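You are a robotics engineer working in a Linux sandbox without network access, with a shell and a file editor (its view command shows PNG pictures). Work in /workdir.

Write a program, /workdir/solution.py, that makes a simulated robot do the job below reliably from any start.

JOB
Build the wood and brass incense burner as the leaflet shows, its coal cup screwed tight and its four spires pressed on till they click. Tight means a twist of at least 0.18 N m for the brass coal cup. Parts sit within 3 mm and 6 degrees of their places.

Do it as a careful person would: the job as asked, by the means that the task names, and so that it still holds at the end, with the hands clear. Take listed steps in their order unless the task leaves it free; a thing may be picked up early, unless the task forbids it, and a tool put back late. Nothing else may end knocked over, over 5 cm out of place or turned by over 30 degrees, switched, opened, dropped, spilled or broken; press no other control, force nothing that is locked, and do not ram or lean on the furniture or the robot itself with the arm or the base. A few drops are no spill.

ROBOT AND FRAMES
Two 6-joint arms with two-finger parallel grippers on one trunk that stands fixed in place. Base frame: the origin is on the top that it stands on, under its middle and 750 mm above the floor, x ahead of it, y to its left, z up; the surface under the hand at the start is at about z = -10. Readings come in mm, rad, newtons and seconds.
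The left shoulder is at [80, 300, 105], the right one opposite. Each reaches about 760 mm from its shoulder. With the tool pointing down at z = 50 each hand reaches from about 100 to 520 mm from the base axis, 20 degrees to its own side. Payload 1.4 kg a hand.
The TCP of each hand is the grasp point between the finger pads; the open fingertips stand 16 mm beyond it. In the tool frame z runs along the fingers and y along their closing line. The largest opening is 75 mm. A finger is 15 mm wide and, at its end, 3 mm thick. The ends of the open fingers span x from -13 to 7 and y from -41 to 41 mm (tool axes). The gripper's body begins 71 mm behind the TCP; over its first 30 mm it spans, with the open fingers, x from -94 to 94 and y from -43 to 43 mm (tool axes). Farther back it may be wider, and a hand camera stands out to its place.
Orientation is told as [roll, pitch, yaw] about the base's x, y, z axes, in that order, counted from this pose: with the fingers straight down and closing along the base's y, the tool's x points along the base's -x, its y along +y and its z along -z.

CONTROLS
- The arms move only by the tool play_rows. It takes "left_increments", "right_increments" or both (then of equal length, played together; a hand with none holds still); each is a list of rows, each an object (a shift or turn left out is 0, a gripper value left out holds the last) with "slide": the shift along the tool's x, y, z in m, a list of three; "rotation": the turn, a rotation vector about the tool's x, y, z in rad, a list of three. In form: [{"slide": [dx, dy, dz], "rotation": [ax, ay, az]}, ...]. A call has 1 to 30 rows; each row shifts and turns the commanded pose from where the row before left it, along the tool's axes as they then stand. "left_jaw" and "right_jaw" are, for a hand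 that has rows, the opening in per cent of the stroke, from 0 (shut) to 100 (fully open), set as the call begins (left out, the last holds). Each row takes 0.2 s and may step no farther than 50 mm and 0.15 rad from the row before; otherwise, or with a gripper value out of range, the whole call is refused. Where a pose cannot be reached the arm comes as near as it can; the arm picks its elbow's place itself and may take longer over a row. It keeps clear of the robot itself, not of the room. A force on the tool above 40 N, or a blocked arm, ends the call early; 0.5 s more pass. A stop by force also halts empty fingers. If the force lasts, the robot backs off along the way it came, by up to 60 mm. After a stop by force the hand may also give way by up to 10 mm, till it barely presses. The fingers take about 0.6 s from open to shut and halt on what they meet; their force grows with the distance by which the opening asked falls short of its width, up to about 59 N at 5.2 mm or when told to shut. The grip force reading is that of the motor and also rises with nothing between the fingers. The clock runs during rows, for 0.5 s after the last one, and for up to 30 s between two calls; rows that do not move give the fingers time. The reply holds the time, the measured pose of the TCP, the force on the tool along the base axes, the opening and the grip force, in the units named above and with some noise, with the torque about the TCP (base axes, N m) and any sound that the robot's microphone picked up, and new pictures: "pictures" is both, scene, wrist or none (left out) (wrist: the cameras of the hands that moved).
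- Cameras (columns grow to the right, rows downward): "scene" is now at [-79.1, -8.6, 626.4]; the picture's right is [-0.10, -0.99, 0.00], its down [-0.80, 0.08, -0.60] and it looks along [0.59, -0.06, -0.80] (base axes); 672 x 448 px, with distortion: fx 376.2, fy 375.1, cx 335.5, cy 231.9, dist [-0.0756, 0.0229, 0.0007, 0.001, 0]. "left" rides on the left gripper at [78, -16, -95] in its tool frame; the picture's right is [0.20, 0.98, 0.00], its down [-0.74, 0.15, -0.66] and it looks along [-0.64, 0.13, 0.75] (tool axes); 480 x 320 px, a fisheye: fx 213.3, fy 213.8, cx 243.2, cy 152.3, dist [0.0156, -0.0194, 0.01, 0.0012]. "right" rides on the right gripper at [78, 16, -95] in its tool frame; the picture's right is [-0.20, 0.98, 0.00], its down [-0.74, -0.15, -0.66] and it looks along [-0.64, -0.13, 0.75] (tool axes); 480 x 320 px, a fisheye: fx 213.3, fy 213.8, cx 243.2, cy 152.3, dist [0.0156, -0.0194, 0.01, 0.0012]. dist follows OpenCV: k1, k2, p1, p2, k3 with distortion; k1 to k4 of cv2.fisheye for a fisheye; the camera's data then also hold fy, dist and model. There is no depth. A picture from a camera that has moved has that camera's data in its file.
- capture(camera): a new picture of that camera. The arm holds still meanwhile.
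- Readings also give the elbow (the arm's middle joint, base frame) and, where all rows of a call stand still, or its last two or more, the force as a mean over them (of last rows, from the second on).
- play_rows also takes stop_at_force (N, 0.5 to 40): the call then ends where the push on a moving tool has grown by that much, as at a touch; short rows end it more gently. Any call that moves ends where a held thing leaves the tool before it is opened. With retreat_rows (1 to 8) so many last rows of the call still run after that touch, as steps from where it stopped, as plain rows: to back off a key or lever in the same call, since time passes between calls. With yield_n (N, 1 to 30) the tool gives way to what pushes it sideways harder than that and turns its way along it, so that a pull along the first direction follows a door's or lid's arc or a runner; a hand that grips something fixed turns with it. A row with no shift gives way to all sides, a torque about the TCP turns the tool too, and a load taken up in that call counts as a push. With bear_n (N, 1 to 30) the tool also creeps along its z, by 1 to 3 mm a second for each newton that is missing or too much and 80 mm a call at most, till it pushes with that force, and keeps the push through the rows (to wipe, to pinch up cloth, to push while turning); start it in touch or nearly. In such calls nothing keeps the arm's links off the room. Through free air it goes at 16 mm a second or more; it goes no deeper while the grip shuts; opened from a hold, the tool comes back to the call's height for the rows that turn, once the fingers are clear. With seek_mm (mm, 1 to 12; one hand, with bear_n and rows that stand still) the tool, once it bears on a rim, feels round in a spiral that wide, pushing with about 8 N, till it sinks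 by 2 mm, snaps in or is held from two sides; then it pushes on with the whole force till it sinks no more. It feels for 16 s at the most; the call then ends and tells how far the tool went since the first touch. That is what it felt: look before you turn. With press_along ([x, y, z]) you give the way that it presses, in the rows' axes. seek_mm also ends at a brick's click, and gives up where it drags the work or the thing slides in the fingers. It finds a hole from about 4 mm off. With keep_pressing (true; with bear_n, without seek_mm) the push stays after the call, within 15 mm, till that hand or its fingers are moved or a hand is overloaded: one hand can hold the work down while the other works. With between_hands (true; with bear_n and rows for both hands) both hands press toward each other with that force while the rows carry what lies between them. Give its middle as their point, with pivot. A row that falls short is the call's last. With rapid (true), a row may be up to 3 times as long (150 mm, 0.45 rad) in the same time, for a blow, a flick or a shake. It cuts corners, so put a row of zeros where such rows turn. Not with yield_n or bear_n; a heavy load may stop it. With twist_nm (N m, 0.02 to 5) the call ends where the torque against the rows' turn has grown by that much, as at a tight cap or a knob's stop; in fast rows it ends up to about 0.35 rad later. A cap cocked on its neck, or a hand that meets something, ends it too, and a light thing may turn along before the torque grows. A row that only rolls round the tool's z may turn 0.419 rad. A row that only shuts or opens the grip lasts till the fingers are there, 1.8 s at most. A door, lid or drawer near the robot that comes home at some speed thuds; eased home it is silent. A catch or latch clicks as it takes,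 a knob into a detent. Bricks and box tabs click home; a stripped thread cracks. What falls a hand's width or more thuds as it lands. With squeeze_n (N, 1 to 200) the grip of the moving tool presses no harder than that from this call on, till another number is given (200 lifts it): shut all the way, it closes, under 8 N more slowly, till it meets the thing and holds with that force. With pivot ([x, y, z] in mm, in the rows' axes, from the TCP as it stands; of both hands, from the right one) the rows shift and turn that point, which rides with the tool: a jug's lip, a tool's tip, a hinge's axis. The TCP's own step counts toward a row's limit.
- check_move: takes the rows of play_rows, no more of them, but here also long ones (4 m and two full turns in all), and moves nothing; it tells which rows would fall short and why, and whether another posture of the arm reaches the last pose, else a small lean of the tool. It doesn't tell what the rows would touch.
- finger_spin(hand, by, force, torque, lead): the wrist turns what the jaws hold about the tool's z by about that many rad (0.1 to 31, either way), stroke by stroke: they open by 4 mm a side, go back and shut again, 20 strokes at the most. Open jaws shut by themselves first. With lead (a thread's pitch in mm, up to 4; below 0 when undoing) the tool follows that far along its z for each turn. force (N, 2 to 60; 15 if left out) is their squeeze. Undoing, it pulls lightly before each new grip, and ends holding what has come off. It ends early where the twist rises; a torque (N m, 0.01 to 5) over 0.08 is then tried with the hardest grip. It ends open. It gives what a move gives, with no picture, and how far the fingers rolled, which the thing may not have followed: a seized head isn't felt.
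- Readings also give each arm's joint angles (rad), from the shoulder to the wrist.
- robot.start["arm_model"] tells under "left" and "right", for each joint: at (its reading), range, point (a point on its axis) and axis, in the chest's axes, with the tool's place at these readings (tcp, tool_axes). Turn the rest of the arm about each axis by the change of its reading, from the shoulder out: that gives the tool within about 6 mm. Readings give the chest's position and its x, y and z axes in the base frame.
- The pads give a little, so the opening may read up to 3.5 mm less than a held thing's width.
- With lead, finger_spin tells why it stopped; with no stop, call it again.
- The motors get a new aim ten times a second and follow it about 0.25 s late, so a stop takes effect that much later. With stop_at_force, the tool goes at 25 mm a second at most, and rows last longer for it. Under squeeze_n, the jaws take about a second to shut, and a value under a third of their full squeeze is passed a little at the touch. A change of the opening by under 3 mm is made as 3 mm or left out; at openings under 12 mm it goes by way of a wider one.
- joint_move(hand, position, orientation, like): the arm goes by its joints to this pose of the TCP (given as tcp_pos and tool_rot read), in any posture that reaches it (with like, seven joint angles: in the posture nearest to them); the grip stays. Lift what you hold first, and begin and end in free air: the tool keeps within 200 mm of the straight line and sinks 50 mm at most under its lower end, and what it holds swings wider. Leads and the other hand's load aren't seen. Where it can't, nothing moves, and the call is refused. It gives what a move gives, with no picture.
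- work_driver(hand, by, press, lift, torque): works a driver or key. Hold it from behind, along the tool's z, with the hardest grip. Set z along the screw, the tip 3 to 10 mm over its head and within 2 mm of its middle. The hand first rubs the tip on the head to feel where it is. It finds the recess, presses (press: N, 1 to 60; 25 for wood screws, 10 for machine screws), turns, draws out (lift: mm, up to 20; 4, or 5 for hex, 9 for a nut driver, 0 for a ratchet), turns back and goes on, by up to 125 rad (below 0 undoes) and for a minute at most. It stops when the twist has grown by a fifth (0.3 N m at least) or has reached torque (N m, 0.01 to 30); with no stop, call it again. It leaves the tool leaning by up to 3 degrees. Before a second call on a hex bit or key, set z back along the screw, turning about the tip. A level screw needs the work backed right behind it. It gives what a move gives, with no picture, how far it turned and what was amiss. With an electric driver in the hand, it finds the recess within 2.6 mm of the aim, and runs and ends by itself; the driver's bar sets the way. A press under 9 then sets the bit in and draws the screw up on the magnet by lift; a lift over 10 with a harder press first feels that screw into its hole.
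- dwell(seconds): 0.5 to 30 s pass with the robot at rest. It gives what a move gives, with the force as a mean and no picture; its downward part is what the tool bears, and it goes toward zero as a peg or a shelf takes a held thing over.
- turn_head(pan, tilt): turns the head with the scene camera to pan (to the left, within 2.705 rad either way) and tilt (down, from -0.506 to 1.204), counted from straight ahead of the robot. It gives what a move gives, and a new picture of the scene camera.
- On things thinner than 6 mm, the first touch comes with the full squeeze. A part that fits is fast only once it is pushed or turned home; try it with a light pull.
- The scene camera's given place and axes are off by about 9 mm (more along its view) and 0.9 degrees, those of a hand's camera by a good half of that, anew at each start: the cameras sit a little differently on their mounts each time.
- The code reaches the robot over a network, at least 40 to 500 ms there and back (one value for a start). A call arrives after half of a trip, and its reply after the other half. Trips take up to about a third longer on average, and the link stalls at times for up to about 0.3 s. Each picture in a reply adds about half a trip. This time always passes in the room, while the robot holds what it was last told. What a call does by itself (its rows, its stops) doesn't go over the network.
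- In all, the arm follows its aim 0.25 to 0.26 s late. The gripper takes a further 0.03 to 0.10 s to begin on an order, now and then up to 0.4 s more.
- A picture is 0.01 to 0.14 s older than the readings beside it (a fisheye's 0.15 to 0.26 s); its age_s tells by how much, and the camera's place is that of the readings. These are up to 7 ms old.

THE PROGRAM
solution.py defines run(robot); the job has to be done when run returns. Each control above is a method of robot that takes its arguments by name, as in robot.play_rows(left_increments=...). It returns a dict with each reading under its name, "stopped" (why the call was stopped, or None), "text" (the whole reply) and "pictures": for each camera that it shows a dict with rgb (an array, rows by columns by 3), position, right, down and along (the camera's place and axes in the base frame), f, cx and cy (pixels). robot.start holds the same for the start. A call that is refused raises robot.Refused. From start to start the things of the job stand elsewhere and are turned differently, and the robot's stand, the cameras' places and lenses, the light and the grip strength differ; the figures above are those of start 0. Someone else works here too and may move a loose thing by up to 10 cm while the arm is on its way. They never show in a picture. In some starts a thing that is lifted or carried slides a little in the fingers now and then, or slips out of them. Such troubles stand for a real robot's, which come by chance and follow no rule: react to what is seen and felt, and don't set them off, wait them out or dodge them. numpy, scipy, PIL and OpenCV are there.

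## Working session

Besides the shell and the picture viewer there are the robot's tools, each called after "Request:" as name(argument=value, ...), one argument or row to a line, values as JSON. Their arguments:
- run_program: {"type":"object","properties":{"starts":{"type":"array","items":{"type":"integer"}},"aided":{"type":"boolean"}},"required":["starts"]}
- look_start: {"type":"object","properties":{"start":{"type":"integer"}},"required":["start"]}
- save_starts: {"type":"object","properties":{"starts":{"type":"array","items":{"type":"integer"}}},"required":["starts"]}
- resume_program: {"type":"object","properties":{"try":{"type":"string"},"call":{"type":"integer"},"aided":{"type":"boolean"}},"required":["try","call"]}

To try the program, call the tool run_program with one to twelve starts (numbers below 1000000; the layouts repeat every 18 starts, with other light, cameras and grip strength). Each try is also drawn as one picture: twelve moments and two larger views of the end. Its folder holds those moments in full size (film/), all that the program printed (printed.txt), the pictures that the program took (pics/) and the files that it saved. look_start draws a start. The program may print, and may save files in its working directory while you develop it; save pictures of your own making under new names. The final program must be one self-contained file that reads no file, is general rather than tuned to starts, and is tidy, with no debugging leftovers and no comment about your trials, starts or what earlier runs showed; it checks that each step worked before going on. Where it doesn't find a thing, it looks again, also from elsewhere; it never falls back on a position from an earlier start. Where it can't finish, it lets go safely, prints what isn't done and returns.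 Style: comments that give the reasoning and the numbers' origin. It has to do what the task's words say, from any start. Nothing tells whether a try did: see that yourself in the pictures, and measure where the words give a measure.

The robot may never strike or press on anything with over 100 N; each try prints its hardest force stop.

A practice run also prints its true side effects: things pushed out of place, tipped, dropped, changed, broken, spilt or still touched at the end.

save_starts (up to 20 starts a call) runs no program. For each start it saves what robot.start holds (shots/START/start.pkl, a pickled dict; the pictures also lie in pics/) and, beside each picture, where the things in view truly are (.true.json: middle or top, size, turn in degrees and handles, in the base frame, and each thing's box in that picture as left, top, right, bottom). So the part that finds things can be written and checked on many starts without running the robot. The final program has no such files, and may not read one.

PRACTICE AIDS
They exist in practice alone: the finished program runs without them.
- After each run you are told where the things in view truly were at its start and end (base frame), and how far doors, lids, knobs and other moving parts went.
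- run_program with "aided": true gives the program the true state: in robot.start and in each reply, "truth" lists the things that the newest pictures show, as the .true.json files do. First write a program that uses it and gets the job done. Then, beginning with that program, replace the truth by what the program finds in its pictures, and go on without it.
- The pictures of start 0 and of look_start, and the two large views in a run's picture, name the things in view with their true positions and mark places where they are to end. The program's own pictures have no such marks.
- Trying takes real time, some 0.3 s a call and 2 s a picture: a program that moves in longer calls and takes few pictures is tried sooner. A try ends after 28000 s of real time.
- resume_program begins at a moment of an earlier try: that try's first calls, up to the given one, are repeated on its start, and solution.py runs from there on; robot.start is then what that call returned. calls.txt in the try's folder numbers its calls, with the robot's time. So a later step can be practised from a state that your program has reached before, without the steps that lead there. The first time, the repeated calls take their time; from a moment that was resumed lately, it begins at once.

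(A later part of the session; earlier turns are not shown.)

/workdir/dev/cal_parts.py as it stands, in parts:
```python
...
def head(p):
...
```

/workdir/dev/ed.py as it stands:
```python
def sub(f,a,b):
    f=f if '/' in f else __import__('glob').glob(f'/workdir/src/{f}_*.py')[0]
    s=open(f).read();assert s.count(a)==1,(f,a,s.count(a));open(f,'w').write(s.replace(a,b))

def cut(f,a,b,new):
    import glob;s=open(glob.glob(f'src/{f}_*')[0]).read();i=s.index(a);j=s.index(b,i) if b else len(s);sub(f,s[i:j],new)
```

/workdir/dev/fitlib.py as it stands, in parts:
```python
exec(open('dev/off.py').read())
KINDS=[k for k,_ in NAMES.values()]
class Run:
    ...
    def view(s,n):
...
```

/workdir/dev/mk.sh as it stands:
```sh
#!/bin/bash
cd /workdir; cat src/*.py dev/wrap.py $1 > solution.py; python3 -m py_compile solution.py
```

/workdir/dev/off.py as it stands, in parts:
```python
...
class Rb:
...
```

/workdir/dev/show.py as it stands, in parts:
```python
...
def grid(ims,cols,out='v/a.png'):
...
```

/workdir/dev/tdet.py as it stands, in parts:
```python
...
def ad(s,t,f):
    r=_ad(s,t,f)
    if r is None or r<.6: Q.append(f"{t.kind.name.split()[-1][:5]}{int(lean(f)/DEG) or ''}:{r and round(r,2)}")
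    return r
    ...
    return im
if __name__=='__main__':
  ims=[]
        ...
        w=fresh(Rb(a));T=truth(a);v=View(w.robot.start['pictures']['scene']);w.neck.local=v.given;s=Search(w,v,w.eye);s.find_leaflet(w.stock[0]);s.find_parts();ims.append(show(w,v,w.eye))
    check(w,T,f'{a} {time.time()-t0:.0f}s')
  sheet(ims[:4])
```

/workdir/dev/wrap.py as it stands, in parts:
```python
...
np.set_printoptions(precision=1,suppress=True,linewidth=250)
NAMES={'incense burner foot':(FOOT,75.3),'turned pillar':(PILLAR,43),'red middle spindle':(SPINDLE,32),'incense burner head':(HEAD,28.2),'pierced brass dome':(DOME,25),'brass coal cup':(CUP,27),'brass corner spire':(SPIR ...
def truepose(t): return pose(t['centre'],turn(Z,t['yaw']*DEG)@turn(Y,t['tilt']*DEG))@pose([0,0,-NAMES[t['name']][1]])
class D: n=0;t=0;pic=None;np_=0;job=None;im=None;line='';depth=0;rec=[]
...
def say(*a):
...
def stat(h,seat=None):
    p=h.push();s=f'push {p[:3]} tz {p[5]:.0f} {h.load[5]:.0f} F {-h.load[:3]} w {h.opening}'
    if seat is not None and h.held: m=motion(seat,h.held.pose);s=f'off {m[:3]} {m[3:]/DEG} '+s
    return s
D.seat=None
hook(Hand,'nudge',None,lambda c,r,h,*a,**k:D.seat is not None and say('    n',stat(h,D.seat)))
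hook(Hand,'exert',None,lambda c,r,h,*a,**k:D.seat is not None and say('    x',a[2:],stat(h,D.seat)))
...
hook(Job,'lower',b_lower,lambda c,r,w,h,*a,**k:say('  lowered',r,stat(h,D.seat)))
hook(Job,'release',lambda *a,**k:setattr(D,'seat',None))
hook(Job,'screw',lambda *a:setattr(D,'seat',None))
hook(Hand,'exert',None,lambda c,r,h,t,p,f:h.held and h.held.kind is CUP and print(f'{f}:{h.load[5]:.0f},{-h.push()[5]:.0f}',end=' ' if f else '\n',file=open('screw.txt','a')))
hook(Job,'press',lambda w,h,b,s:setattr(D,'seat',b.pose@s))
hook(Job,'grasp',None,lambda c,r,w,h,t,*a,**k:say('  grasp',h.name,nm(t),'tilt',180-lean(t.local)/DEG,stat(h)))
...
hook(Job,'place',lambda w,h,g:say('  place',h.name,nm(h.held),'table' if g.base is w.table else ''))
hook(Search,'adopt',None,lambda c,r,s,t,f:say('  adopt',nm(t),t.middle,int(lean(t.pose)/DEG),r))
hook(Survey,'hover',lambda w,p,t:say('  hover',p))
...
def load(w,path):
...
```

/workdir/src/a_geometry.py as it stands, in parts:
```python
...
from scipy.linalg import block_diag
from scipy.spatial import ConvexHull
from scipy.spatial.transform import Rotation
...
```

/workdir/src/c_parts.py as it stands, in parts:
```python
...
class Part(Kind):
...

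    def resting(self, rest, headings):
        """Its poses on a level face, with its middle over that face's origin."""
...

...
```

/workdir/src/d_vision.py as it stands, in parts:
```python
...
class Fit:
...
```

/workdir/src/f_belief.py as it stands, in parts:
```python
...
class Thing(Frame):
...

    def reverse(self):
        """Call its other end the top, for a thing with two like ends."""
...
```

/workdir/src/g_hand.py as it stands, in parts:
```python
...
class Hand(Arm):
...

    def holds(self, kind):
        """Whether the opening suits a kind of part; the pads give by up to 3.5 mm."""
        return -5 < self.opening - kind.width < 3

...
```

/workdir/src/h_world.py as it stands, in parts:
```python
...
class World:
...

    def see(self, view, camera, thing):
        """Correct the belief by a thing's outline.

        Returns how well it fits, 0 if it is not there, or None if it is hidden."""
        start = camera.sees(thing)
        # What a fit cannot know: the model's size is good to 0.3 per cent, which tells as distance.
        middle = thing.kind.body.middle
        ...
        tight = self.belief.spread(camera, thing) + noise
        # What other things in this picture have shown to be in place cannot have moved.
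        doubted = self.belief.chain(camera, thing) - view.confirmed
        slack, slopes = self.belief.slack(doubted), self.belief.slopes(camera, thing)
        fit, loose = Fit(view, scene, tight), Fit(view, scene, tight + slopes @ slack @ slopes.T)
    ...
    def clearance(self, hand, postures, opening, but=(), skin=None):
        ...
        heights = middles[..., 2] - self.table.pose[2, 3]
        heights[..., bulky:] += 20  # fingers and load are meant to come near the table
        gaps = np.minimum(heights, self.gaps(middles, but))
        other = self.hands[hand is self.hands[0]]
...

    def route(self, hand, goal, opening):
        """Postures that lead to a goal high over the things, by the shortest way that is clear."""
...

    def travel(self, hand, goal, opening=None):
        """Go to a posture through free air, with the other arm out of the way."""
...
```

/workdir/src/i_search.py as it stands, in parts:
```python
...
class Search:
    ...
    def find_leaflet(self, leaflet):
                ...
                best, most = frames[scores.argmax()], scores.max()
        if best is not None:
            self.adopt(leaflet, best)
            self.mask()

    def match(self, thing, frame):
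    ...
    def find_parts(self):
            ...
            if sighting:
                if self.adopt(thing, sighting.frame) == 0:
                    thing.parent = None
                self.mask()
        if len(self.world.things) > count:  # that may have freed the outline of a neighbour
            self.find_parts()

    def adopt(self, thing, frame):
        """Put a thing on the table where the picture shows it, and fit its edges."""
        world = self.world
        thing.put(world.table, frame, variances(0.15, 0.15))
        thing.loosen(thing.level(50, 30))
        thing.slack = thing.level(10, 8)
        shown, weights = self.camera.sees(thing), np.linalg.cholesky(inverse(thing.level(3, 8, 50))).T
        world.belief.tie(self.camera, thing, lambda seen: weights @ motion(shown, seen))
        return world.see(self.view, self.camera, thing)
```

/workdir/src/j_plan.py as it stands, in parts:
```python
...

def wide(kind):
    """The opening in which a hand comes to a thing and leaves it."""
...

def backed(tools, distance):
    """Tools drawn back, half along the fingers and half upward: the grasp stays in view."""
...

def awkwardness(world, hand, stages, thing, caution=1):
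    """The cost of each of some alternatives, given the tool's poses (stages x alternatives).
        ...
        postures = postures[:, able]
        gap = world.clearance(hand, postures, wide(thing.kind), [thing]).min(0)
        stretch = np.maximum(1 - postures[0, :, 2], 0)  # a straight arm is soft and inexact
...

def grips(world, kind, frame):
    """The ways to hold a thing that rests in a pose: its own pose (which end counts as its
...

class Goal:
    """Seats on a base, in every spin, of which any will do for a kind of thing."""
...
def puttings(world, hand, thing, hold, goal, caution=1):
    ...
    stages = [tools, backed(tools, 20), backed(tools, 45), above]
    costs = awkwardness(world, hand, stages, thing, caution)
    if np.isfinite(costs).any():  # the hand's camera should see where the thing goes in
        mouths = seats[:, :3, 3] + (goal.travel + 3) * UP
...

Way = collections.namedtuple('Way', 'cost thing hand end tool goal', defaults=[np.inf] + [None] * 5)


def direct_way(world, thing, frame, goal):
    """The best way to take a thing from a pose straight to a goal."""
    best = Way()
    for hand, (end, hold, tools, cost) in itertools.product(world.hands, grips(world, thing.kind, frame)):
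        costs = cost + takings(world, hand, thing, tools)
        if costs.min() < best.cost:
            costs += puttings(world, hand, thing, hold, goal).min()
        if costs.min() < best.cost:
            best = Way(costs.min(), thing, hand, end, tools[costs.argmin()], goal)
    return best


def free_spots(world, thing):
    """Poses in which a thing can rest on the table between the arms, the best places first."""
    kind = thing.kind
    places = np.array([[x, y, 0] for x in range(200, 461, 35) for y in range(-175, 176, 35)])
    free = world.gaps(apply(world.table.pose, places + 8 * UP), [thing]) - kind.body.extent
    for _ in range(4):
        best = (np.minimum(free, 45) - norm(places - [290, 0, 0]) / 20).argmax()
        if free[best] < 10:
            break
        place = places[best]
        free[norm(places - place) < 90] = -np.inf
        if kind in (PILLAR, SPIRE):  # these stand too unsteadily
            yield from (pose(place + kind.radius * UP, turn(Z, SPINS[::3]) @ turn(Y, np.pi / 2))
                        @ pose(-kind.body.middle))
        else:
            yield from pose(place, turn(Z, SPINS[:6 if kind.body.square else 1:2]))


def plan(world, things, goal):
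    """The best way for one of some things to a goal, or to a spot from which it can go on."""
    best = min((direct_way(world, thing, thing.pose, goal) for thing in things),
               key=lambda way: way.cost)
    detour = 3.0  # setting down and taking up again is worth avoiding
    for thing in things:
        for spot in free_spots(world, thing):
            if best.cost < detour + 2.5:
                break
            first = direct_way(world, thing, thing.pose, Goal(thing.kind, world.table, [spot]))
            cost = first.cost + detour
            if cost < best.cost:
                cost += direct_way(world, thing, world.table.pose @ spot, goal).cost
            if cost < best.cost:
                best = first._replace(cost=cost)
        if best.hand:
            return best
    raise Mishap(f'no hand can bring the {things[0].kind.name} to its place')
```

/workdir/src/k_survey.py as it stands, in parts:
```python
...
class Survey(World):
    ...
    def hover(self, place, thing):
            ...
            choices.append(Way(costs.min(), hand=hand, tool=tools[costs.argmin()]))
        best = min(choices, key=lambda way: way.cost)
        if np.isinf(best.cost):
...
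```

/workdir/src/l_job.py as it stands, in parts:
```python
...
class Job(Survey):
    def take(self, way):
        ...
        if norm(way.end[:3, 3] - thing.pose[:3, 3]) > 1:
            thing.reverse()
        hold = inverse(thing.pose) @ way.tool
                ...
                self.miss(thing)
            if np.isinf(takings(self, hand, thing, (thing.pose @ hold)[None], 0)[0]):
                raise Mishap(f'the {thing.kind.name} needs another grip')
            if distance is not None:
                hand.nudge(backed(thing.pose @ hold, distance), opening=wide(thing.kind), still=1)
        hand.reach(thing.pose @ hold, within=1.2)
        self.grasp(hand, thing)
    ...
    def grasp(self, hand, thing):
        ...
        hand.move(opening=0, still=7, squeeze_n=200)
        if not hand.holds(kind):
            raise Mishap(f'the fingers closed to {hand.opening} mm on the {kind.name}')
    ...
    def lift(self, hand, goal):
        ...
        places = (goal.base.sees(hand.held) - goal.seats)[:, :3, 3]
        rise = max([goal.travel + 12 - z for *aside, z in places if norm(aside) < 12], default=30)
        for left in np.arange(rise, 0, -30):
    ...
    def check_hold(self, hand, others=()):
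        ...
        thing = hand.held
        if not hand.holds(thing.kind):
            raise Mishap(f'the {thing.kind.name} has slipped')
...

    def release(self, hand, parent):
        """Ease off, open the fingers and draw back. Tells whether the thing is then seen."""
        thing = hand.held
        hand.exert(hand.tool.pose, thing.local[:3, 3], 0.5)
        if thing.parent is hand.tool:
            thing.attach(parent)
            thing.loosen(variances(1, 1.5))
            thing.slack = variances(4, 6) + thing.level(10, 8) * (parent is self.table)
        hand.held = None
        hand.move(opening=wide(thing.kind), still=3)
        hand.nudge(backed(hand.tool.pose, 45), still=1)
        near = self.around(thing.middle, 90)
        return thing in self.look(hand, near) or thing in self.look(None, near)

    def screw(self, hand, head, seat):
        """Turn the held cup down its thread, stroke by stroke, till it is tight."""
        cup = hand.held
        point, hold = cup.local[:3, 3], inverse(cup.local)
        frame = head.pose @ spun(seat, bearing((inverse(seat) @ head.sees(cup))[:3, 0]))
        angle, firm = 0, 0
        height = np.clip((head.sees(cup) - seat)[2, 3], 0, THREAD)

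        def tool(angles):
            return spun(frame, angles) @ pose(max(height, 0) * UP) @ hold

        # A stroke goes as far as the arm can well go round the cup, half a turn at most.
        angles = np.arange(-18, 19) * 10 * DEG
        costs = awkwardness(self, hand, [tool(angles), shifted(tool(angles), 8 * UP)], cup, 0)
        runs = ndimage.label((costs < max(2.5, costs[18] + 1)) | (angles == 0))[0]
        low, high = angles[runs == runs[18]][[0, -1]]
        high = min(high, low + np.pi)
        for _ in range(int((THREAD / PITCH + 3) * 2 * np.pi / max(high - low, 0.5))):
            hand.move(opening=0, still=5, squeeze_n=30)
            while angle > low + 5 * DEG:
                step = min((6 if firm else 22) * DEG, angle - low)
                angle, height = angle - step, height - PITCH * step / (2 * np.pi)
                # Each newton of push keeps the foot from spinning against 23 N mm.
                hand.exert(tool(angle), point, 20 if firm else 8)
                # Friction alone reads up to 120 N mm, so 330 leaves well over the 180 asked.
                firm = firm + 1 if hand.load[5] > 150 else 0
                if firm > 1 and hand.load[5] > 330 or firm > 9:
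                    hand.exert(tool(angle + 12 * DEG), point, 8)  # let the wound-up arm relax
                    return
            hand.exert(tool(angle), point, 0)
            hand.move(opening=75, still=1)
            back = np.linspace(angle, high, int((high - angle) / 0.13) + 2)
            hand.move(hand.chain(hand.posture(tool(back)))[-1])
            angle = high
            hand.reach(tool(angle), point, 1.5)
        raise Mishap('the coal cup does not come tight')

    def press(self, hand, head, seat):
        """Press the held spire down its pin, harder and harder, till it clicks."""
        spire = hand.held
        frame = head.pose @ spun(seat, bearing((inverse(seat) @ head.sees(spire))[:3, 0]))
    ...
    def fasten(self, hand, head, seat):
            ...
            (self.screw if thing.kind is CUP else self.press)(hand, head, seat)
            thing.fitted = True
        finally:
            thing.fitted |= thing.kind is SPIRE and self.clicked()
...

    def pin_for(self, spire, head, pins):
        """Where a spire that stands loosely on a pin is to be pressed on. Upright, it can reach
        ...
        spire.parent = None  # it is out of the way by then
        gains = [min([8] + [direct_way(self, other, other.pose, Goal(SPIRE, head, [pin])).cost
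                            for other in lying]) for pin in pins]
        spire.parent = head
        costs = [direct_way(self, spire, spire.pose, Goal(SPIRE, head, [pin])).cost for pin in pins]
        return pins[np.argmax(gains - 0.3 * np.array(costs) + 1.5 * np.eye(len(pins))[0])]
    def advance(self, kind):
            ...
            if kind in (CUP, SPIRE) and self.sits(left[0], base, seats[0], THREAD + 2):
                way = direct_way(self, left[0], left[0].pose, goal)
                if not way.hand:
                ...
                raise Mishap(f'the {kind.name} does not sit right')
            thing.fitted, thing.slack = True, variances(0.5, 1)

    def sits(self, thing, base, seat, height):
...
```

```bash
cd /workdir && python3 - <<'E'
exec(open('dev/ed.py').read())
cut('f','    def reverse(self):',None,'''    def restate(self, change):
        """Take it to lie another way round, with the same doubts about its place."""
        slopes = np.eye(len(self.belief.cov))
        slopes[self.slot, self.slot] = adjoint(inverse(change))
        self.belief.cov = slopes @ self.belief.cov @ slopes.T
        self.local, self.slack = self.local @ change, restated(self.slack, inverse(change))


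''')
sub('l',"thing.reverse()","thing.restate(thing.kind.reversal)")
sub('h','''        start = camera.sees(thing)
        # What a fit''','''        if view.fisheye and thing.parent is self.table and lean(thing.pose) > 20 * DEG:
            self.orient(view, camera, thing)
        start = camera.sees(thing)
        # What a fit''')
sub('h','''    def see(self, view, camera, thing):
''','''    def orient(self, view, camera, thing):
        """Which way a lying thing points is hard to tell from afar, so a close look tries others."""
        spread = self.belief.spread(camera, thing) + thing.level(5, 10)
        scene = self.scene(camera, [thing])

        def quality(change):
            return Fit(view, [(thing.kind.shape, camera.sees(thing) @ change)] + scene,
                       restated(spread, inverse(change))).quality

        present = quality(pose())
        if present < 0.8:
            best = max(inverse(thing.pose) @ about(thing.middle, turn(Z, SPINS)) @ thing.pose, key=quality)
            if quality(best) > max(present + 0.1, 0.6):
                thing.restate(best)

    def see(self, view, camera, thing):
''')
sub('l','''            if np.isinf(takings(self, hand, thing, (thing.pose @ hold)[None], 0)[0]):
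''','''            tool = thing.pose @ hold
            if (np.isinf(takings(self, hand, thing, tool[None], 0)[0])
                    or norm(motion(way.tool, tool)[3:]) > 35 * DEG):
''')
sub('l',"hand.nudge(backed(thing.pose @ hold, distance), opening","hand.nudge(backed(tool, distance), opening")
sub('l',"hand.reach(thing.pose @ hold, within=1.2)","hand.reach(tool, within=1.2)")
sub('i','''        if best is not None:
            self.adopt(leaflet, best)
            self.mask()
''','''        if best is not None:
            self.adopt(leaflet, best)
''')
sub('i','''                if self.adopt(thing, sighting.frame) == 0:
                    thing.parent = None
                self.mask()
''','''                self.adopt(thing, sighting.frame)
''')
cut('i','    def adopt(self',None,'''    def adopt(self, thing, frame):
        """Put a thing on the table where the picture shows it, unless its edges disagree."""
        world, last = self.world, thing.local
        thing.put(world.table, frame, variances(0.15, 0.15))
        thing.loosen(thing.level(50, 30))
        thing.slack = thing.level(10, 8)
        shown, weights = self.camera.sees(thing), np.linalg.cholesky(inverse(thing.level(3, 8, 50))).T
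        world.belief.tie(self.camera, thing, lambda seen: weights @ motion(shown, seen))
        if world.see(self.view, self.camera, thing) == 0:
            thing.parent, thing.local = None, last
        self.mask()


''')
cut('l','    def screw(self','    def press(self','''    def screw(self, hand, head, seat):
        """Turn the held cup down its thread, stroke by stroke, till it is tight."""
        cup, (foot,) = hand.held, self.all(FOOT)
        point, hold, start = cup.local[:3, 3], inverse(cup.local), inverse(seat) @ head.sees(cup)
        angle, height, twist = 0, np.clip(start[2, 3], 0, THREAD), 0
        self.seat(cup, head, seat)

        def tool(angles):
            return (spun(head.pose @ seat, bearing(start[:3, 0]) + angles)
                    @ pose(max(height, 0) * UP) @ hold)

        # A stroke goes as far as the arm can well go round the cup, half a turn at most.
        angles = np.arange(-18, 19) * 10 * DEG
        costs = awkwardness(self, hand, [tool(angles), shifted(tool(angles), 8 * UP)], cup, 0)
        runs = ndimage.label((costs < max(2.5, costs[18] + 1)) | (angles == 0))[0]
        low, high = angles[runs == runs[18]][[0, -1]]
        high = min(high, low + np.pi)
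        for _ in range(int((THREAD / PITCH + 3) * 2 * np.pi / max(high - low, 0.5))):
            hand.move(opening=0, still=5, squeeze_n=30)
            while angle > low + 5 * DEG:
                step = min((6 if twist > 150 else 22) * DEG, angle - low)
                angle, height = angle - step, height - PITCH * step / (2 * np.pi)
                # Each newton of push keeps the foot from spinning against 23 N mm.
                hand.exert(tool(angle), point, max(8, twist / 12))
                twist = max(hand.load[5], 0.7 * twist)  # single readings dip
                if twist > 360:  # friction alone reads up to 120 N mm, and 180 are asked
                    hand.exert(tool(angle + 15 * DEG), point, 8)  # let the wound-up arm relax
                    if height > 1.5:
                        raise Mishap('the coal cup jams before it is down')
                    return
            hand.exert(tool(angle), point, 0)
            hand.move(opening=75, still=1)
            back = np.linspace(angle, high, int((high - angle) / 0.13) + 2)
            hand.move(hand.chain(hand.posture(tool(back)))[-1], still=1)
            foot.loosen(foot.level(1, 1.5))  # the burner creeps a little with each stroke
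            self.look(hand, [head, foot])
            angle = high
            hand.reach(tool(angle), point, 1.5)
        raise Mishap('the coal cup does not come tight')

''')
E
grep -n "held.local\|thing.local" src/g_hand.py src/l_job.py | head -30
```

```text
src/g_hand.py:79:        return self.give(apply(self.held.local, kind.body.middle))[:, Z] * kind.weight
src/g_hand.py:86:        give = self.give(self.held.local[:3, 3] if self.held else 8 * UP)
src/l_job.py:46:        pads = inverse(thing.local) @ pose(8 * UP)
src/l_job.py:72:        costs = puttings(self, hand, thing, inverse(thing.local), goal, 0)
src/l_job.py:79:            return base.pose @ shifted(aim, height * UP) @ inverse(thing.local)
src/l_job.py:90:        hand.reach(tool(seat, goal.travel + 8), thing.local[:3, 3], 1.5)
src/l_job.py:101:            hand.reach(tool(aim, rim + 3), thing.local[:3, 3])
src/l_job.py:111:            hand.exert(shifted(hand.tool.pose, 3 * UP), thing.local[:3, 3], 0)
src/l_job.py:124:            hand.nudge(goal.base.pose @ shifted(aim, place) @ inverse(thing.local), step / 3 + 0.3)
src/l_job.py:129:        hand.exert(hand.tool.pose, thing.local[:3, 3], 0.5)
src/l_job.py:270:            if np.isfinite(puttings(self, hand, thing, inverse(thing.local), goal).min()):
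```

```bash
cd /workdir && python3 - <<'E'
exec(open('dev/ed.py').read())
cut('l','    def release(self','        # A stroke goes as far','''    def release(self, hand, parent):
        """Leave the held thing on what it now stands on. Tells whether it is then seen there."""
        thing, hand.held = hand.held, None
        thing.attach(parent)
        thing.loosen(variances(1, 1.5))
        thing.slack = variances(4, 6) + thing.level(10, 8) * (parent is self.table)
        return self.let_go(hand, thing)

    def let_go(self, hand, thing):
        """Ease off, open the fingers and draw back. Tells whether the thing is then seen."""
        hand.exert(hand.tool.pose, 8 * UP, 0.5)
        hand.move(opening=wide(thing.kind), still=3)
        hand.nudge(backed(hand.tool.pose, 45), still=1)
        near = self.around(thing.middle, 90)
        return thing in self.look(hand, near) or thing in self.look(None, near)

    def screw(self, hand, cup, hold):
        """Turn the cup down its thread, stroke by stroke, till it is tight."""
        head, foot, seat = cup.parent, cup.parent.parent, cup.local
        point, angle, twist = inverse(hold)[:3, 3], 0, 0
        height = np.clip(apply(cup.sees(hand.tool), point)[2], 0, THREAD)

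        def tool(angles):
            return spun(head.pose @ seat, angles) @ pose(max(height, 0) * UP) @ hold

''')
cut('l','    def press(self','    def pin_for','''    def press(self, hand, spire, hold):
        """Press the spire down its pin, harder and harder, till it clicks."""
        tool, point = spire.pose @ hold, inverse(hold)[:3, 3]
        for force in range(4, 35, 3):  # push fits take up to about 25 N
            hand.exert(tool, point, force)
            if self.clicked():
                return hand.exert(tool, point, 2)
        raise Mishap('the spire does not click')

    def clicked(self):
        return 'snap' in self.heard or 'click' in self.heard

    def fasten(self, hand, head, seat):
        """Screw or press on the held thing. It is let go whatever happens, for a pull on it
        might lift the whole burner."""
        thing, hand.held, foot = hand.held, None, head.parent
        hold = thing.sees(hand.tool)
        self.seat(thing, head, spun(seat, bearing((inverse(seat) @ head.sees(thing))[:3, 0])))
        try:
            (self.screw if thing.kind is CUP else self.press)(hand, thing, hold)
            thing.fitted = True
        finally:
            thing.fitted |= thing.kind is SPIRE and self.clicked()
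            foot.loosen(foot.level(2, 2.5) if thing.kind is CUP else foot.level(0.5, 0.5))
            self.let_go(hand, thing)

''')
sub('l',"            thing.fitted, thing.slack = True, variances(0.5, 1)\n","            thing.fitted = True\n")
sub('h',"""        # What other things in this picture have shown to be in place cannot have moved.
        doubted = self.belief.chain(camera, thing) - view.confirmed
""","""        # What is fitted, or shown by other things in this picture to be in place, has not moved.
        doubted = (self.belief.chain(camera, thing) - view.confirmed
                   - {other for other in self.stock if other.fitted})
""")
sub('dev/wrap.py',"hook(Job,'release',lambda","hook(Job,'let_go',lambda")
sub('dev/wrap.py',"hook(Job,'screw',lambda *a:setattr(D,'seat',None))","D.scr=False\nhook(Job,'screw',lambda *a:(setattr(D,'seat',None),setattr(D,'scr',True)))\nhook(Job,'let_go',lambda *a:setattr(D,'scr',False))")
sub('dev/wrap.py',"h.held and h.held.kind is CUP and print(f'{f}:","D.scr and print(f'{f:.0f}:")
sub('dev/wrap.py',"hook(Job,'press',lambda w,h,b,s:setattr(D,'seat',b.pose@s))","hook(Job,'press',lambda w,h,t,s:(setattr(D,'seat',t.pose),setattr(D,'hold',s)))")
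sub('dev/wrap.py',"if seat is not None and h.held: m=motion(seat,h.held.pose)","if seat is not None: m=motion(seat,h.held.pose if h.held else h.tool.pose@inverse(D.hold))")
sub('dev/wrap.py',"D.seat=None\nhook(Hand,'nudge'","D.seat=None;D.hold=pose()\nhook(Hand,'nudge'")
sub('dev/wrap.py',"say('  adopt',nm(t),t.middle,int(lean(t.pose)/DEG),r)","say('  adopt',nm(t),apply(f,t.kind.body.middle),int(lean(f)/DEG),t.known)")
sub('dev/tdet.py',"    if r is None or r<.6: Q","    if not t.known: Q")
E
cat > dev/tplan.py <<'E'
exec(open('dev/off.py').read())
np.set_printoptions(precision=0)
def setup(s,rng=None):
    w=Job(Rb(s));T=[]
    for f in sorted(glob.glob(f'shots/{s}/pics/*.true.json')):
        for t in json.load(open(f))['things']:
            if t['name'] in NAMES and not any(norm(np.subtract(t['centre'],u['centre']))<3 for u in T): T.append(t)
    z=[truepose(t)[2,3] for t in T if t['name']=='incense burner foot'][0];w.table.local=pose([0,0,z])
    for t in T:
        k=NAMES[t['name']][0];th=next(x for x in w.all(k) if not x.parent);th.put(w.table,inverse(w.table.pose)@truepose(t),variances(1,1))
    for p,seat in zip(w.all(PILLAR),HOLDER_SEATS): w.seat(p,w.all(HOLDER)[0],seat)
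    def go(h,q):
        h.command=h.read=h.chain(q)[-1];h.linkage.follow()
    for h in w.hands: go(h,PARKED)
    out=w.out=[]
    def travel(h,goal,opening=None):
        if goal is not PARKED: w.park(w.hands[h is w.hands[0]])
        w.route(h,goal,max(h.opening,opening or 0));go(h,goal)
    def take(way):
        h,t=way.hand,way.thing;out.append(f"{t.kind.name.split()[-1][:4]}{h.name[0].upper()}{way.cost:.1f}{'T' if way.goal.base is w.table else ''}")
        if norm(way.end[:3,3]-t.pose[:3,3])>1: t.restate(t.kind.reversal)
        travel(h,h.posture(backed(way.tool,50)),75);go(h,h.posture(way.tool));t.attach(h.tool);h.held=t;h.opening=t.kind.width
    def lift(h,goal): go(h,h.posture(shifted(h.tool.pose,30*UP)))
    def place(h,goal):
        t=h.held;c=puttings(w,h,t,inverse(t.local),goal,0)
        if np.isinf(c.min()): raise Mishap('put')
        seat=goal.seats[c.argmin()];tool=goal.base.pose@seat@inverse(t.local);travel(h,h.posture(shifted(tool,(goal.travel+15)*UP)));go(h,h.posture(tool));return seat
    def let_go(h,t): h.opening=wide(t.kind);go(h,h.posture(backed(h.tool.pose,45)));return True
    def screw(h,cup,hold):
        tool=lambda a:spun(cup.pose,a)@hold;angles=np.arange(-18,19)*10*DEG
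        costs=awkwardness(w,h,[tool(angles),shifted(tool(angles),8*UP)],cup,0);runs=ndimage.label((costs<max(2.5,costs[18]+1))|(angles==0))[0];out.append(f'({np.ptp(angles[runs==runs[18]])/DEG:.0f})')
    w.travel,w.take,w.lift,w.place,w.let_go,w.screw=travel,take,lift,place,let_go,screw
    w.press=lambda *a:out.append('!');w.take_stock=w.disengage=lambda:None
    def find(t):
        if not t.known:
            out.append('NO '+t.kind.name);t.put(w.table,next(free_spots(w,t)),variances(1,1))
    w.find=find
    return w
if __name__=='__main__':
  import io
  for s in sys.argv[1:]:
    w=setup(int(s));t0=time.time();b=io.StringIO()
    try:
        with contextlib.redirect_stdout(b): w.build()
    except Failure as e: w.out.append('FAIL '+str(e))
    print(s,f'{time.time()-t0:.0f}s',w.all(FOOT)[0].middle[:2],*w.out[:40],set(b.getvalue().split('\n'))-{''} or '',flush=True)
E
export OMP_NUM_THREADS=1; (python3 dev/tplan.py 0 1 2 3 4 5 6 7 8 > /tmp/a.txt 2>&1 &  python3 dev/tplan.py 9 10 11 12 13 14 15 16 17 > /tmp/b.txt 2>&1; wait); cat /tmp/a.txt /tmp/b.txt
```

```text
0 8s [ 413. -102.] spinR0.1 pillR1.0 pillR0.2 pillR0.1 pillL0.0 headR0.2 cupR1.1 (130) spirL1.2 spirL1.8 ! spirL1.3 spirR2.5 ! spirL1.7 spirR2.4 ! spirL3.2 spirR1.9 ! domeR0.1 
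1 10s [307. -35.] spinR0.1 pillL0.3 pillR0.2 pillR0.1 pillL0.0 headR0.2 cupR1.0 (130) spirL1.6 spirR2.4 ! spirL2.6 spirR2.2 ! spirL3.3 spirR1.7 ! spirL8.1T spirL1.7 spirL1.7 ! domeR0.1 
2 9s [ 429. -193.] spinR0.7 pillR0.3 pillR0.5 pillL0.4 pillR0.0 headR0.2 cupR1.1 (140) spirL1.3 spirR2.6 ! spirR1.4 spirR2.5 ! spirL1.6 spirR2.0 ! spirR2.0 spirR1.7 ! domeR0.0 
3 9s [ 400. -187.] spinR0.4 pillR0.3 pillR0.3 pillR0.4 pillR0.1 headR0.2 cupR1.2 (130) spirL1.3 spirR2.7 ! spirL1.3 spirR1.8 ! spirR1.7 spirR2.5 ! spirL5.0T spirL1.7 spirR2.3 ! domeR0.2 
4 14s [ 284. -118.] spinL0.2 pillL0.4 pillR0.2 pillR0.1 pillL0.1 headR0.6 cupR1.0 (140) spirL1.2 spirR2.3 ! spirL1.5 spirR2.3 ! spirR2.2 spirR2.7 ! spirR5.3T spirL1.3 spirL1.9 ! domeR0.1 
5 26s [258. -16.] NO spire spinL1.0 pillR0.5 pillR0.2 pillR0.3 pillR0.2 headR0.4 cupL1.2 (130) spirL1.7 spirL2.9 ! spirL1.9 spirL2.6 ! spirR2.4 spirL2.4 ! FAIL the spire cannot be fitted {'Taking it up anew: no hand can bring the spire to its place.'}
6 14s [ 202. -214.] spinL0.8 pillR0.6 pillR1.6 FAIL the pillar cannot be fitted {'Taking it up anew: there is no clear way for the right arm.'}
7 11s [ 409. -376.] spinR0.1 pillR0.6 pillR0.2 pillR0.2 pillR0.2 headR0.3 cupR1.1 (120) spirL1.1 spirR2.5 ! spirL1.1 spirR2.8 ! spirL1.5 spirR2.5 ! spirL1.8 spirR2.6 ! domeR0.5 
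8 11s [389.  -7.] spinR0.1 pillR0.2 pillL0.2 pillL0.2 pillR0.0 headR0.2 cupL1.4 (130) spirL1.2 spirL1.7 ! spirL1.2 spirR1.7 ! spirL1.5 spirL2.6 ! spirL4.9T spirR1.4 spirR2.5 ! domeR0.1 
9 17s [376.  10.] spinR1.1 pillL0.3 pillR0.2 pillR0.1 pillL0.4 headR0.3 cupR1.3 (110) spirL1.2 spirL2.5 ! spirL1.7 spirL1.8 ! spirR1.9 spirR1.9 ! spirL3.2 spirL3.4 spirL3.4 spirL3.6 spirL3.7 spirL4.3 spirL4.8 spirL4.2 spirL5.3 spirL4.7 spirL4.7 spirL4.5 spirL4.6 spirL4.8 spirL4.9 spirL4.6 spirL4.6 spirL4.6 spirL3.8 spirL4.9 spirL5.0 spirL5.0 FAIL the spire cannot be fitted {'Taking it up anew: there is no clear way for the left arm.'}
10 7s [402. 228.] spinL0.1 pillL0.3 pillL0.5 pillL0.5 pillL0.2 headL0.2 cupL1.0 (130) spirL1.5 spirL2.4 ! spirL2.7 spirL1.7 ! spirL6.0 spirL2.6 ! spirL5.1T spirL1.7 spirL2.5 ! domeL0.1 
11 27s [330. -54.] spinR0.1 pillL0.2 pillR0.4 pillR0.3 pillL0.0 headL0.2 cupR1.0 (120) spirL1.4 spirR2.5 ! spirL1.6 spirR2.1 ! spirR5.1T spirR1.3 spirL1.7 ! FAIL the spire cannot be fitted {'Taking it up anew: no hand can bring the spire to its place.'}
12 21s [323. -90.] spinL0.2 pillR0.3 pillL0.2 pillL0.1 pillR0.1 headR0.4 cupR1.1 (140) spirL1.3 spirR2.4 ! spirL1.7 spirL1.9 ! spirR2.4 spirR2.6 ! FAIL the spire cannot be fitted {'Taking it up anew: no hand can bring the spire to its place.'}
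13 9s [ 318. -120.] spinR0.6 pillL0.5 pillR0.2 pillR0.1 pillL0.0 headR0.2 cupR1.1 (140) spirL1.2 spirL1.7 ! spirL1.3 spirR2.0 ! spirR1.6 spirR2.6 ! spirL3.6 spirR2.2 ! domeR0.1 
14 71s [399.  91.] spinL0.1 pillL0.7 pillL0.3 pillL0.3 pillR0.1 headL0.2 cupL1.1 (130) spirL1.5 spirL1.7 ! spirL2.7 spirR1.7 ! spirR7.9 spirR8.0 spirR8.7 spirR8.0 spirR9.0 spirR9.1 spirR9.2T spirR8.4 spirR8.5 spirR8.6 spirR8.7 spirR8.0 spirR9.3T spirR9.4 spirR8.6 spirR8.8 spirR8.9 spirR8.5 spirR9.0 spirR8.9 spirR9.0 spirR8.7 spirR8.9 spirR9.1T FAIL the spire cannot be fitted {'Taking it up anew: there is no clear way for the right arm.'}
15 12s [ 340. -177.] spinR0.1 pillR0.8 pillR0.2 pillR0.2 pillL0.1 headL0.2 cupR1.2 (130) spirL1.2 spirR2.6 ! spirL1.2 spirL2.0 ! spirL2.2 spirR2.3 ! spirR5.4T spirL1.4 spirR2.1 ! domeR0.2 
16 10s [212. -26.] spinL0.1 pillL0.4 pillR0.2 pillR0.1 pillL0.1 headR0.2 cupR1.0 (140) spirL2.6 spirR2.2 ! spirL3.0 spirR2.5 ! spirR3.6 spirR2.1 ! spirL4.5 spirL2.4 ! domeL0.1 
17 9s [ 297. -208.] spinR0.1 pillR0.5 pillR0.2 pillR0.3 pillR0.2 headR0.8 cupR1.3 (130) spirR2.2 spirR2.7 ! spirL2.4 spirR2.9 ! spirR2.6 spirR2.5 ! spirL2.7 spirR3.2 ! domeR0.5 
```

```bash
cd /workdir && cat > dev/top.py <<'E'
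exec(open('dev/tplan.py').read().split("if __name__")[0])
def top(w,label='',S=.42):
    im=np.full((int(750*S),int(1200*S),3),255,np.uint8);P=lambda p:np.round(np.stack([600-p[...,1],650-p[...,0]],-1)*S).astype(np.int32)
    for c,r in (((0,0),52),((60,300),62),((60,-300),62)): cv2.circle(im,tuple(map(int,P(np.array(c)))),int(r*S),(120,120,120),-1)
    for t in w.things:
        pts=apply(t.pose,t.kind.skin if t.kind is not LEAFLET else np.array([[x,y,0] for x in(-210,210) for y in(-97,97)]))
        cv2.fillPoly(im,[cv2.convexHull(P(pts))],tuple(int(255*c) for c in COLOURS[t.kind.body.material][::-1]) if t.kind is not SPIRE else (255,0,0))
    cv2.putText(im,str(label),(5,20),0,.7,(0,0,0));cv2.rectangle(im,(0,0),im.shape[1::-1],(0,0,0));return im
if __name__=='__main__':
    import io;ims=[]
    for s in sys.argv[1:]:
        w=setup(int(s));ims.append(top(w,s));foot=w.all(FOOT)[0]
        print(s,[(apply(foot.sees(t),SPIRE.body.middle)[:2],int(bearing(foot.sees(t)[:3,2])/DEG)) for t in w.all(SPIRE) if norm(t.middle-foot.middle)<170])
    from show import grid;grid(ims,3)
E
OMP_NUM_THREADS=1 python3 dev/top.py 5 6 9 11 12 14 1 10 16
```

```text
5 []
6 [(array([135., -97.]), 21), (array([164.,  -5.]), 94)]
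9 [(array([-109.,  -68.]), -41)]
11 [(array([ -53., -141.]), 71), (array([-90., 126.]), 97)]
12 [(array([-22., 132.]), -178), (array([90., 96.]), -91)]
14 [(array([-110.,  -28.]), 102), (array([ 17., 154.]), 88)]
1 [(array([  21., -147.]), 21), (array([  93., -107.]), -21)]
10 [(array([117.,  77.]), 54)]
16 []
```

View /workdir/v/a.png

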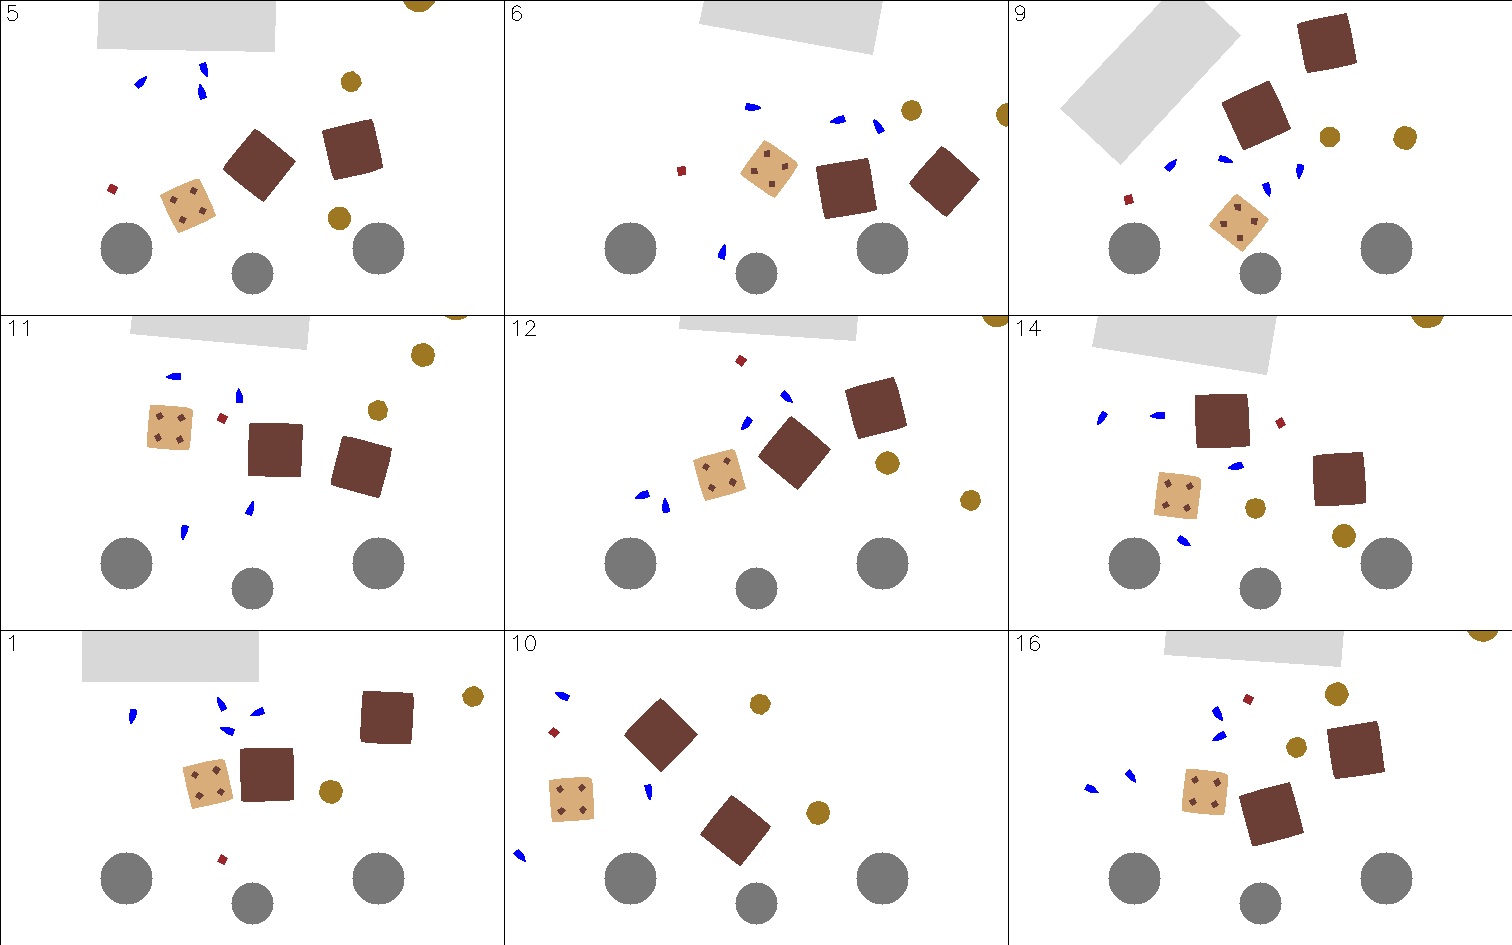

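```bash
cd /workdir && python3 - <<'E'
exec(open('dev/ed.py').read())
sub('a',"from scipy.spatial import ConvexHull","from scipy.sparse.csgraph import dijkstra\nfrom scipy.spatial import ConvexHull")
sub('h',"""        heights[..., bulky:] += 20  # fingers and load are meant to come near the table
""","""        # Fingers and load may all but touch the table.
        heights[..., bulky:] += 14 * (heights[..., bulky:] - radii[bulky:] + 1.5)
""")
cut('h','    def route(self','    def travel(self','''    def stops(self, hand, end):
        """Postures by which a way may leave its end: over it, round about, and drawn in."""
        shifts = np.vstack([np.outer([40, 80, 130, 190, 260], UP),
                            self.dice.normal(UP, 0.8, (40, 3)) * np.linspace(20, 140, 40)[:, None]])
        raised = np.clip(hand.solve(shifted(hand.chain(end)[-1], shifts)),
                         np.minimum(end, LOWEST + 0.1), np.maximum(end, HIGHEST - 0.06))
        return np.vstack([raised, [end[0], -0.25, 1.4, 1.3, 0, 0], [end[0], *PARKED[1:]]])

    def route(self, hand, goal, opening):
        """Postures that lead to a goal high over the things, by the shortest way that is clear."""
        ends = np.array([hand.solve(hand.command), goal])
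        skin = apply(hand.held.local, hand.held.kind.skin) if hand.held else None
        places = hand.chain(ends)[-1][:, :3, 3]
        tight = self.clearance(hand, ends, opening, [hand.held], skin)

        def risk(postures):
            """The cost of coming within 30 mm of things, or within 110 mm of the table, where
            one may have been moved to. Less is asked near the way's ends."""
            tools = hand.chain(postures)[-1]
            offsets = tools[:, None, :3, 3] - places
            gaps = self.clearance(hand, postures, opening, [hand.held], skin)
            wish = np.minimum(30, (tight + 0.25 * norm(offsets)).min(1))
            low = apply(tools, [[0, 0, 16]] if skin is None else skin)[..., 2].min(1)
            sunk = np.minimum(110, 0.8 * norm(offsets[..., :2]).min(1)) - low
            return np.where(gaps < np.minimum(wish - 3, wish / 3), np.inf,
                            np.maximum(wish - gaps - 2, 0) / 4 + np.maximum(sunk, 0) / 20)

        stops = np.vstack([ends] + [self.stops(hand, end) for end in ends])
        lengths, risks = norm(stops[:, None] - stops) + 0.15, risk(stops)
        # A leg is checked in full only once it is part of the way that seems best.
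        costs, checked = lengths + np.maximum(risks[:, None], risks), set()
        while True:
            totals, onward = dijkstra(costs, indices=1, return_predecessors=True)
            if np.isinf(totals[0]):
                raise Mishap(f'there is no clear way for the {hand.name} arm')
            way = [0]
            while way[-1] != 1:
                way.append(onward[way[-1]])
            legs = set(zip(way, way[1:])) - checked
            if not legs:
                return stops[way[1:]]
            for a, b in legs:
                leg = np.linspace(stops[a], stops[b], int(lengths[a, b] / 0.035))
                costs[a, b] = lengths[a, b] + risk(leg).max()
            checked |= legs

''')
cut('j','def wide(kind)','def backed','''def wide(kind, hold):
    """The opening in which a hand comes to a thing and leaves it."""
    return min(kind.span(hold) + (12 if kind is SPIRE else 18), 75)


''')
sub('j',"def awkwardness(world, hand, stages, thing, caution=1):","def awkwardness(world, hand, stages, thing, opening=75, caution=1):")
sub('j',"postures, wide(thing.kind), [thing]","postures, opening, [thing]")
cut('j','def grips(','class Goal','''def grips(kind, frame, cramped):
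    """The ways to hold a thing that rests in a pose: its own pose (which end counts as its
    top), the grip, the tool's poses that give that grip, and its cost."""
    ends = [frame, frame @ kind.reversal] if kind in (PILLAR, SPINDLE) else [frame]
    for end in ends:
        if lean(end) < 20 * DEG:
            for hold, cost in kind.grips:
                yield end, hold, spun(end, kind.spins) @ hold, cost
        elif lean(end) < 150 * DEG and not kind.body.square:
            # Where room is short, the hand may lean aside, or take a spire by base and tip.
            skews = range(0, 360, 90 if cramped and kind is SPIRE else 180)
            rolls = np.array([0, 13, -13] if cramped else [0]) * DEG
            for skew, tilt, roll in itertools.product(skews, range(-52, 53, 13), rolls):
                endwise = skew % 180 > 0
                point = kind.body.middle if endwise else UP * kind.hold
                # The fingertips, 16 mm past the TCP and 11 wide, stay 1.5 mm over the table.
                height = apply(kind.resting(lean(end) / DEG, 0), point)[2] - 1.5
                height -= 5.5 * abs(np.sin(tilt * DEG)) + (kind.width / 2 + 3) * abs(roll)
                depth = max(kind.depth, 16 - height / np.cos(tilt * DEG))
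                axes = turn(Z, bearing(end[:3, 2]) + skew * DEG) @ turn(X, roll)
                tool = grip(apply(end, point), depth, tilt, axes)
                if depth < 14:
                    yield end, inverse(end) @ tool, tool[None], (tilt / 40) ** 2 + 2 * endwise + 8 * abs(roll)


def takings(world, hand, thing, hold, tools, caution=1):
    stages = [tools, backed(tools, 20), backed(tools, 50), shifted(tools, 25 * UP)]
    return awkwardness(world, hand, stages, thing, wide(thing.kind, hold), caution)


''')
sub('j',"costs = awkwardness(world, hand, stages, thing, caution)","costs = awkwardness(world, hand, stages, thing, wide(thing.kind, hold), caution)")
cut('j','Way = collections','def free_spots','''Way = collections.namedtuple('Way', 'cost thing hand end tool goal', defaults=[np.inf] + [None] * 5)


def cheapest(ways):
    return min(ways, key=lambda way: way.cost, default=Way())


def ways_to_take(world, thing, frame, cramped=False):
    """All ways to take a thing from a pose, the best first."""
    ways = []
    for hand, (end, hold, tools, cost) in itertools.product(world.hands, grips(thing.kind, frame, cramped)):
        costs = cost + takings(world, hand, thing, hold, tools)
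        if np.isfinite(costs.min()):
            ways.append(Way(costs.min(), thing, hand, end, tools[costs.argmin()]))
    return sorted(ways, key=lambda way: way.cost)


def best_way(world, ways, goal):
    """Of some ways to take a thing, the best for bringing it straight to a goal."""
    best = Way()
    for way in ways:
        if way.cost < best.cost:
            costs = puttings(world, way.hand, way.thing, inverse(way.end) @ way.tool, goal)
            best = cheapest([best, way._replace(cost=way.cost + costs.min(), goal=goal)])
    return best


def direct_way(world, thing, goal):
    return best_way(world, ways_to_take(world, thing, thing.pose), goal)


''')
cut('j','def plan(',None,'''def plan(world, things, goal):
    """The best way for one of some things to a goal, or to a spot from which it can go on."""
    best = cheapest(direct_way(world, thing, goal) for thing in things)
    detour = 3.0  # setting down and taking up again is worth avoiding
    for thing in things:
        ways = ways_to_take(world, thing, thing.pose, True) if best.cost > detour + 2.5 else []
        best = cheapest([best, best_way(world, ways, goal)])
        for spot in free_spots(world, thing):
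            if not ways or best.cost < ways[0].cost + detour + 2.5:
                break
            first = best_way(world, ways[:20], Goal(thing.kind, world.table, [spot]))
            if first.cost + detour < best.cost:
                second = best_way(world, ways_to_take(world, thing, world.table.pose @ spot), goal)
                best = cheapest([best, first._replace(cost=first.cost + detour + second.cost)])
        if best.hand:
            return best
    raise Mishap(f'no hand can bring the {things[0].kind.name} to its place')


''')
sub('j',"""    if np.isfinite(costs).any():  # the hand's camera""","""    if goal.base is not world.table and thing.kind.span(hold) != thing.kind.width:
        costs[:] = np.inf  # a pad covers its hole
    if np.isfinite(costs).any():  # the hand's camera""")
sub('c','''    def resting(self''','''    def span(self, hold):
        """Its width between the pads in a grip, which is the tool's pose in its own frame."""
        return self.height if abs(hold[2, 1]) > 0.9 else self.width

    def resting(self''')
sub('g','''    def holds(self, kind):
        """Whether the opening suits a kind of part; the pads give by up to 3.5 mm."""
        return -5 < self.opening - kind.width < 3''','''    def holds(self, thing):
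        """Whether the opening suits a thing; the pads give by up to 3.5 mm."""
        return -5 < self.opening - thing.kind.span(thing.sees(self.tool)) < 3''')
sub('k',"best = min(choices, key=lambda way: way.cost)","best = cheapest(choices)")
s=open('src/l_job.py').read()
for a,b in [("takings(self, hand, thing, tool[None], 0)","takings(self, hand, thing, hold, tool[None], 0)"),
 ("backed(tool, distance), opening=wide(thing.kind)","backed(tool, distance), opening=wide(thing.kind, hold)"),
 ("hand.move(opening=wide(thing.kind), still=3)","hand.move(opening=wide(thing.kind, thing.sees(hand.tool)), still=3)"),
 ("hand.holds(kind)","hand.holds(thing)"),("hand.holds(thing.kind)","hand.holds(thing)"),
 ("8 * UP)], cup, 0)","8 * UP)], cup, caution=0)"),("direct_way(self, other, other.pose,","direct_way(self, other,"),("direct_way(self, spire, spire.pose,","direct_way(self, spire,"),
 ("direct_way(self, left[0], left[0].pose, goal)","direct_way(self, left[0], goal)"),("default=30)","default=25)")]:
    assert a in s,a; s=s.replace(a,b)
open('src/l_job.py','w').write(s)
sub('dev/tplan.py',"h.opening=wide(t.kind)","h.opening=wide(t.kind,t.sees(h.tool))")
sub('dev/tplan.py',"h.opening=t.kind.width","h.opening=t.kind.span(inverse(t.local));out[-1]+='e'*(h.opening!=t.kind.width)")
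sub('dev/tplan.py',"cup,0);","cup,caution=0);")
sub('dev/tplan.py',"h.tool.pose,30*UP","h.tool.pose,25*UP")
E
cat > dev/tp.sh <<'E'
cd /workdir; export OMP_NUM_THREADS=1; (python3 dev/tplan.py 0 1 2 3 4 5 6 7 8 > /tmp/a.txt 2>&1 &  python3 dev/tplan.py 9 10 11 12 13 14 15 16 17 > /tmp/b.txt 2>&1; wait); cat /tmp/a.txt /tmp/b.txt | sed -E 's/ (spin|pill|head|dome|cup)[LR][01]\.[0-9]//g; s/spir([LR])/\1/g'
E
bash dev/tp.sh
```

```text
0 5s [ 413. -102.] (130) L1.2 L2.3 ! L1.3 R3.0 ! L1.8 R2.7 ! L3.2 R2.4 ! 
1 4s [307. -35.] (130) L1.8 R2.8 ! L2.8 R2.8 ! L3.3 R2.2 ! L5.2 L2.3 ! 
2 5s [ 429. -193.] (140) L1.3 R3.0 ! L1.4 R2.3 ! R1.6 R2.9 ! L2.0 R2.8 ! 
3 5s [ 400. -187.] (130) L1.2 R3.0 ! L1.3 R2.4 ! R1.7 R2.9 ! L5.0T L1.7 R2.8 ! 
4 6s [ 284. -118.] (140) L1.2 R2.8 ! L1.4 R2.8 ! R2.4 R3.0 ! R5.2T L1.3 L2.5 ! 
5 4s [258. -16.] NO spire (130) L1.7 R3.0 ! L1.9 L3.0 ! R2.6 L2.9 ! R5.6 L2.5 ! 
6 2s [ 202. -214.] FAIL the head cannot be fitted {'Taking it up anew: no hand can bring the head to its place.'}
7 4s [ 409. -376.] (120) L1.2 R3.0 ! L1.2 R3.0 ! L1.5 R3.0 ! L1.9 R3.0 ! 
8 7s [389.  -7.] (130) L1.2 R2.2 ! L1.3 L2.2 ! L1.7 L3.0 ! L5.1T R1.6 R2.9 ! 
9 5s [376.  10.] (110) L1.2 L3.0 ! L1.8 R2.4 ! R2.0 L2.4 ! L3.1 R3.2 ! 
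10 3s [402. 228.] (130) L1.6 L2.9 ! L2.9 L2.3 ! L6.0 L3.0 ! L3.5 L2.9 ! 
Traceback (most recent call last):
  File "/workdir/dev/tplan.py", line 44, in <module>
    with contextlib.redirect_stdout(b): w.build()
                                        ~~~~~~~^^
  File "src/l_job.py", line 297, in build
    self.advance(kind)
    ~~~~~~~~~~~~^^^^^^
  File "src/l_job.py", line 239, in advance
    self.take(way)
    ~~~~~~~~~^^^^^
  File "/workdir/dev/tplan.py", line 22, in take
    travel(h,h.posture(backed(way.tool,50)),75);go(h,h.posture(way.tool));t.attach(h.tool);h.held=t;h.opening=t.kind.span(inverse(t.local));out[-1]+='e'*(h.opening!=t.kind.width)
                                                                                                                                                     ~~~^^~~~~~~~~~~~~~~~~~~~~~~~~
TypeError: can't multiply sequence by non-int of type 'numpy.bool'
```

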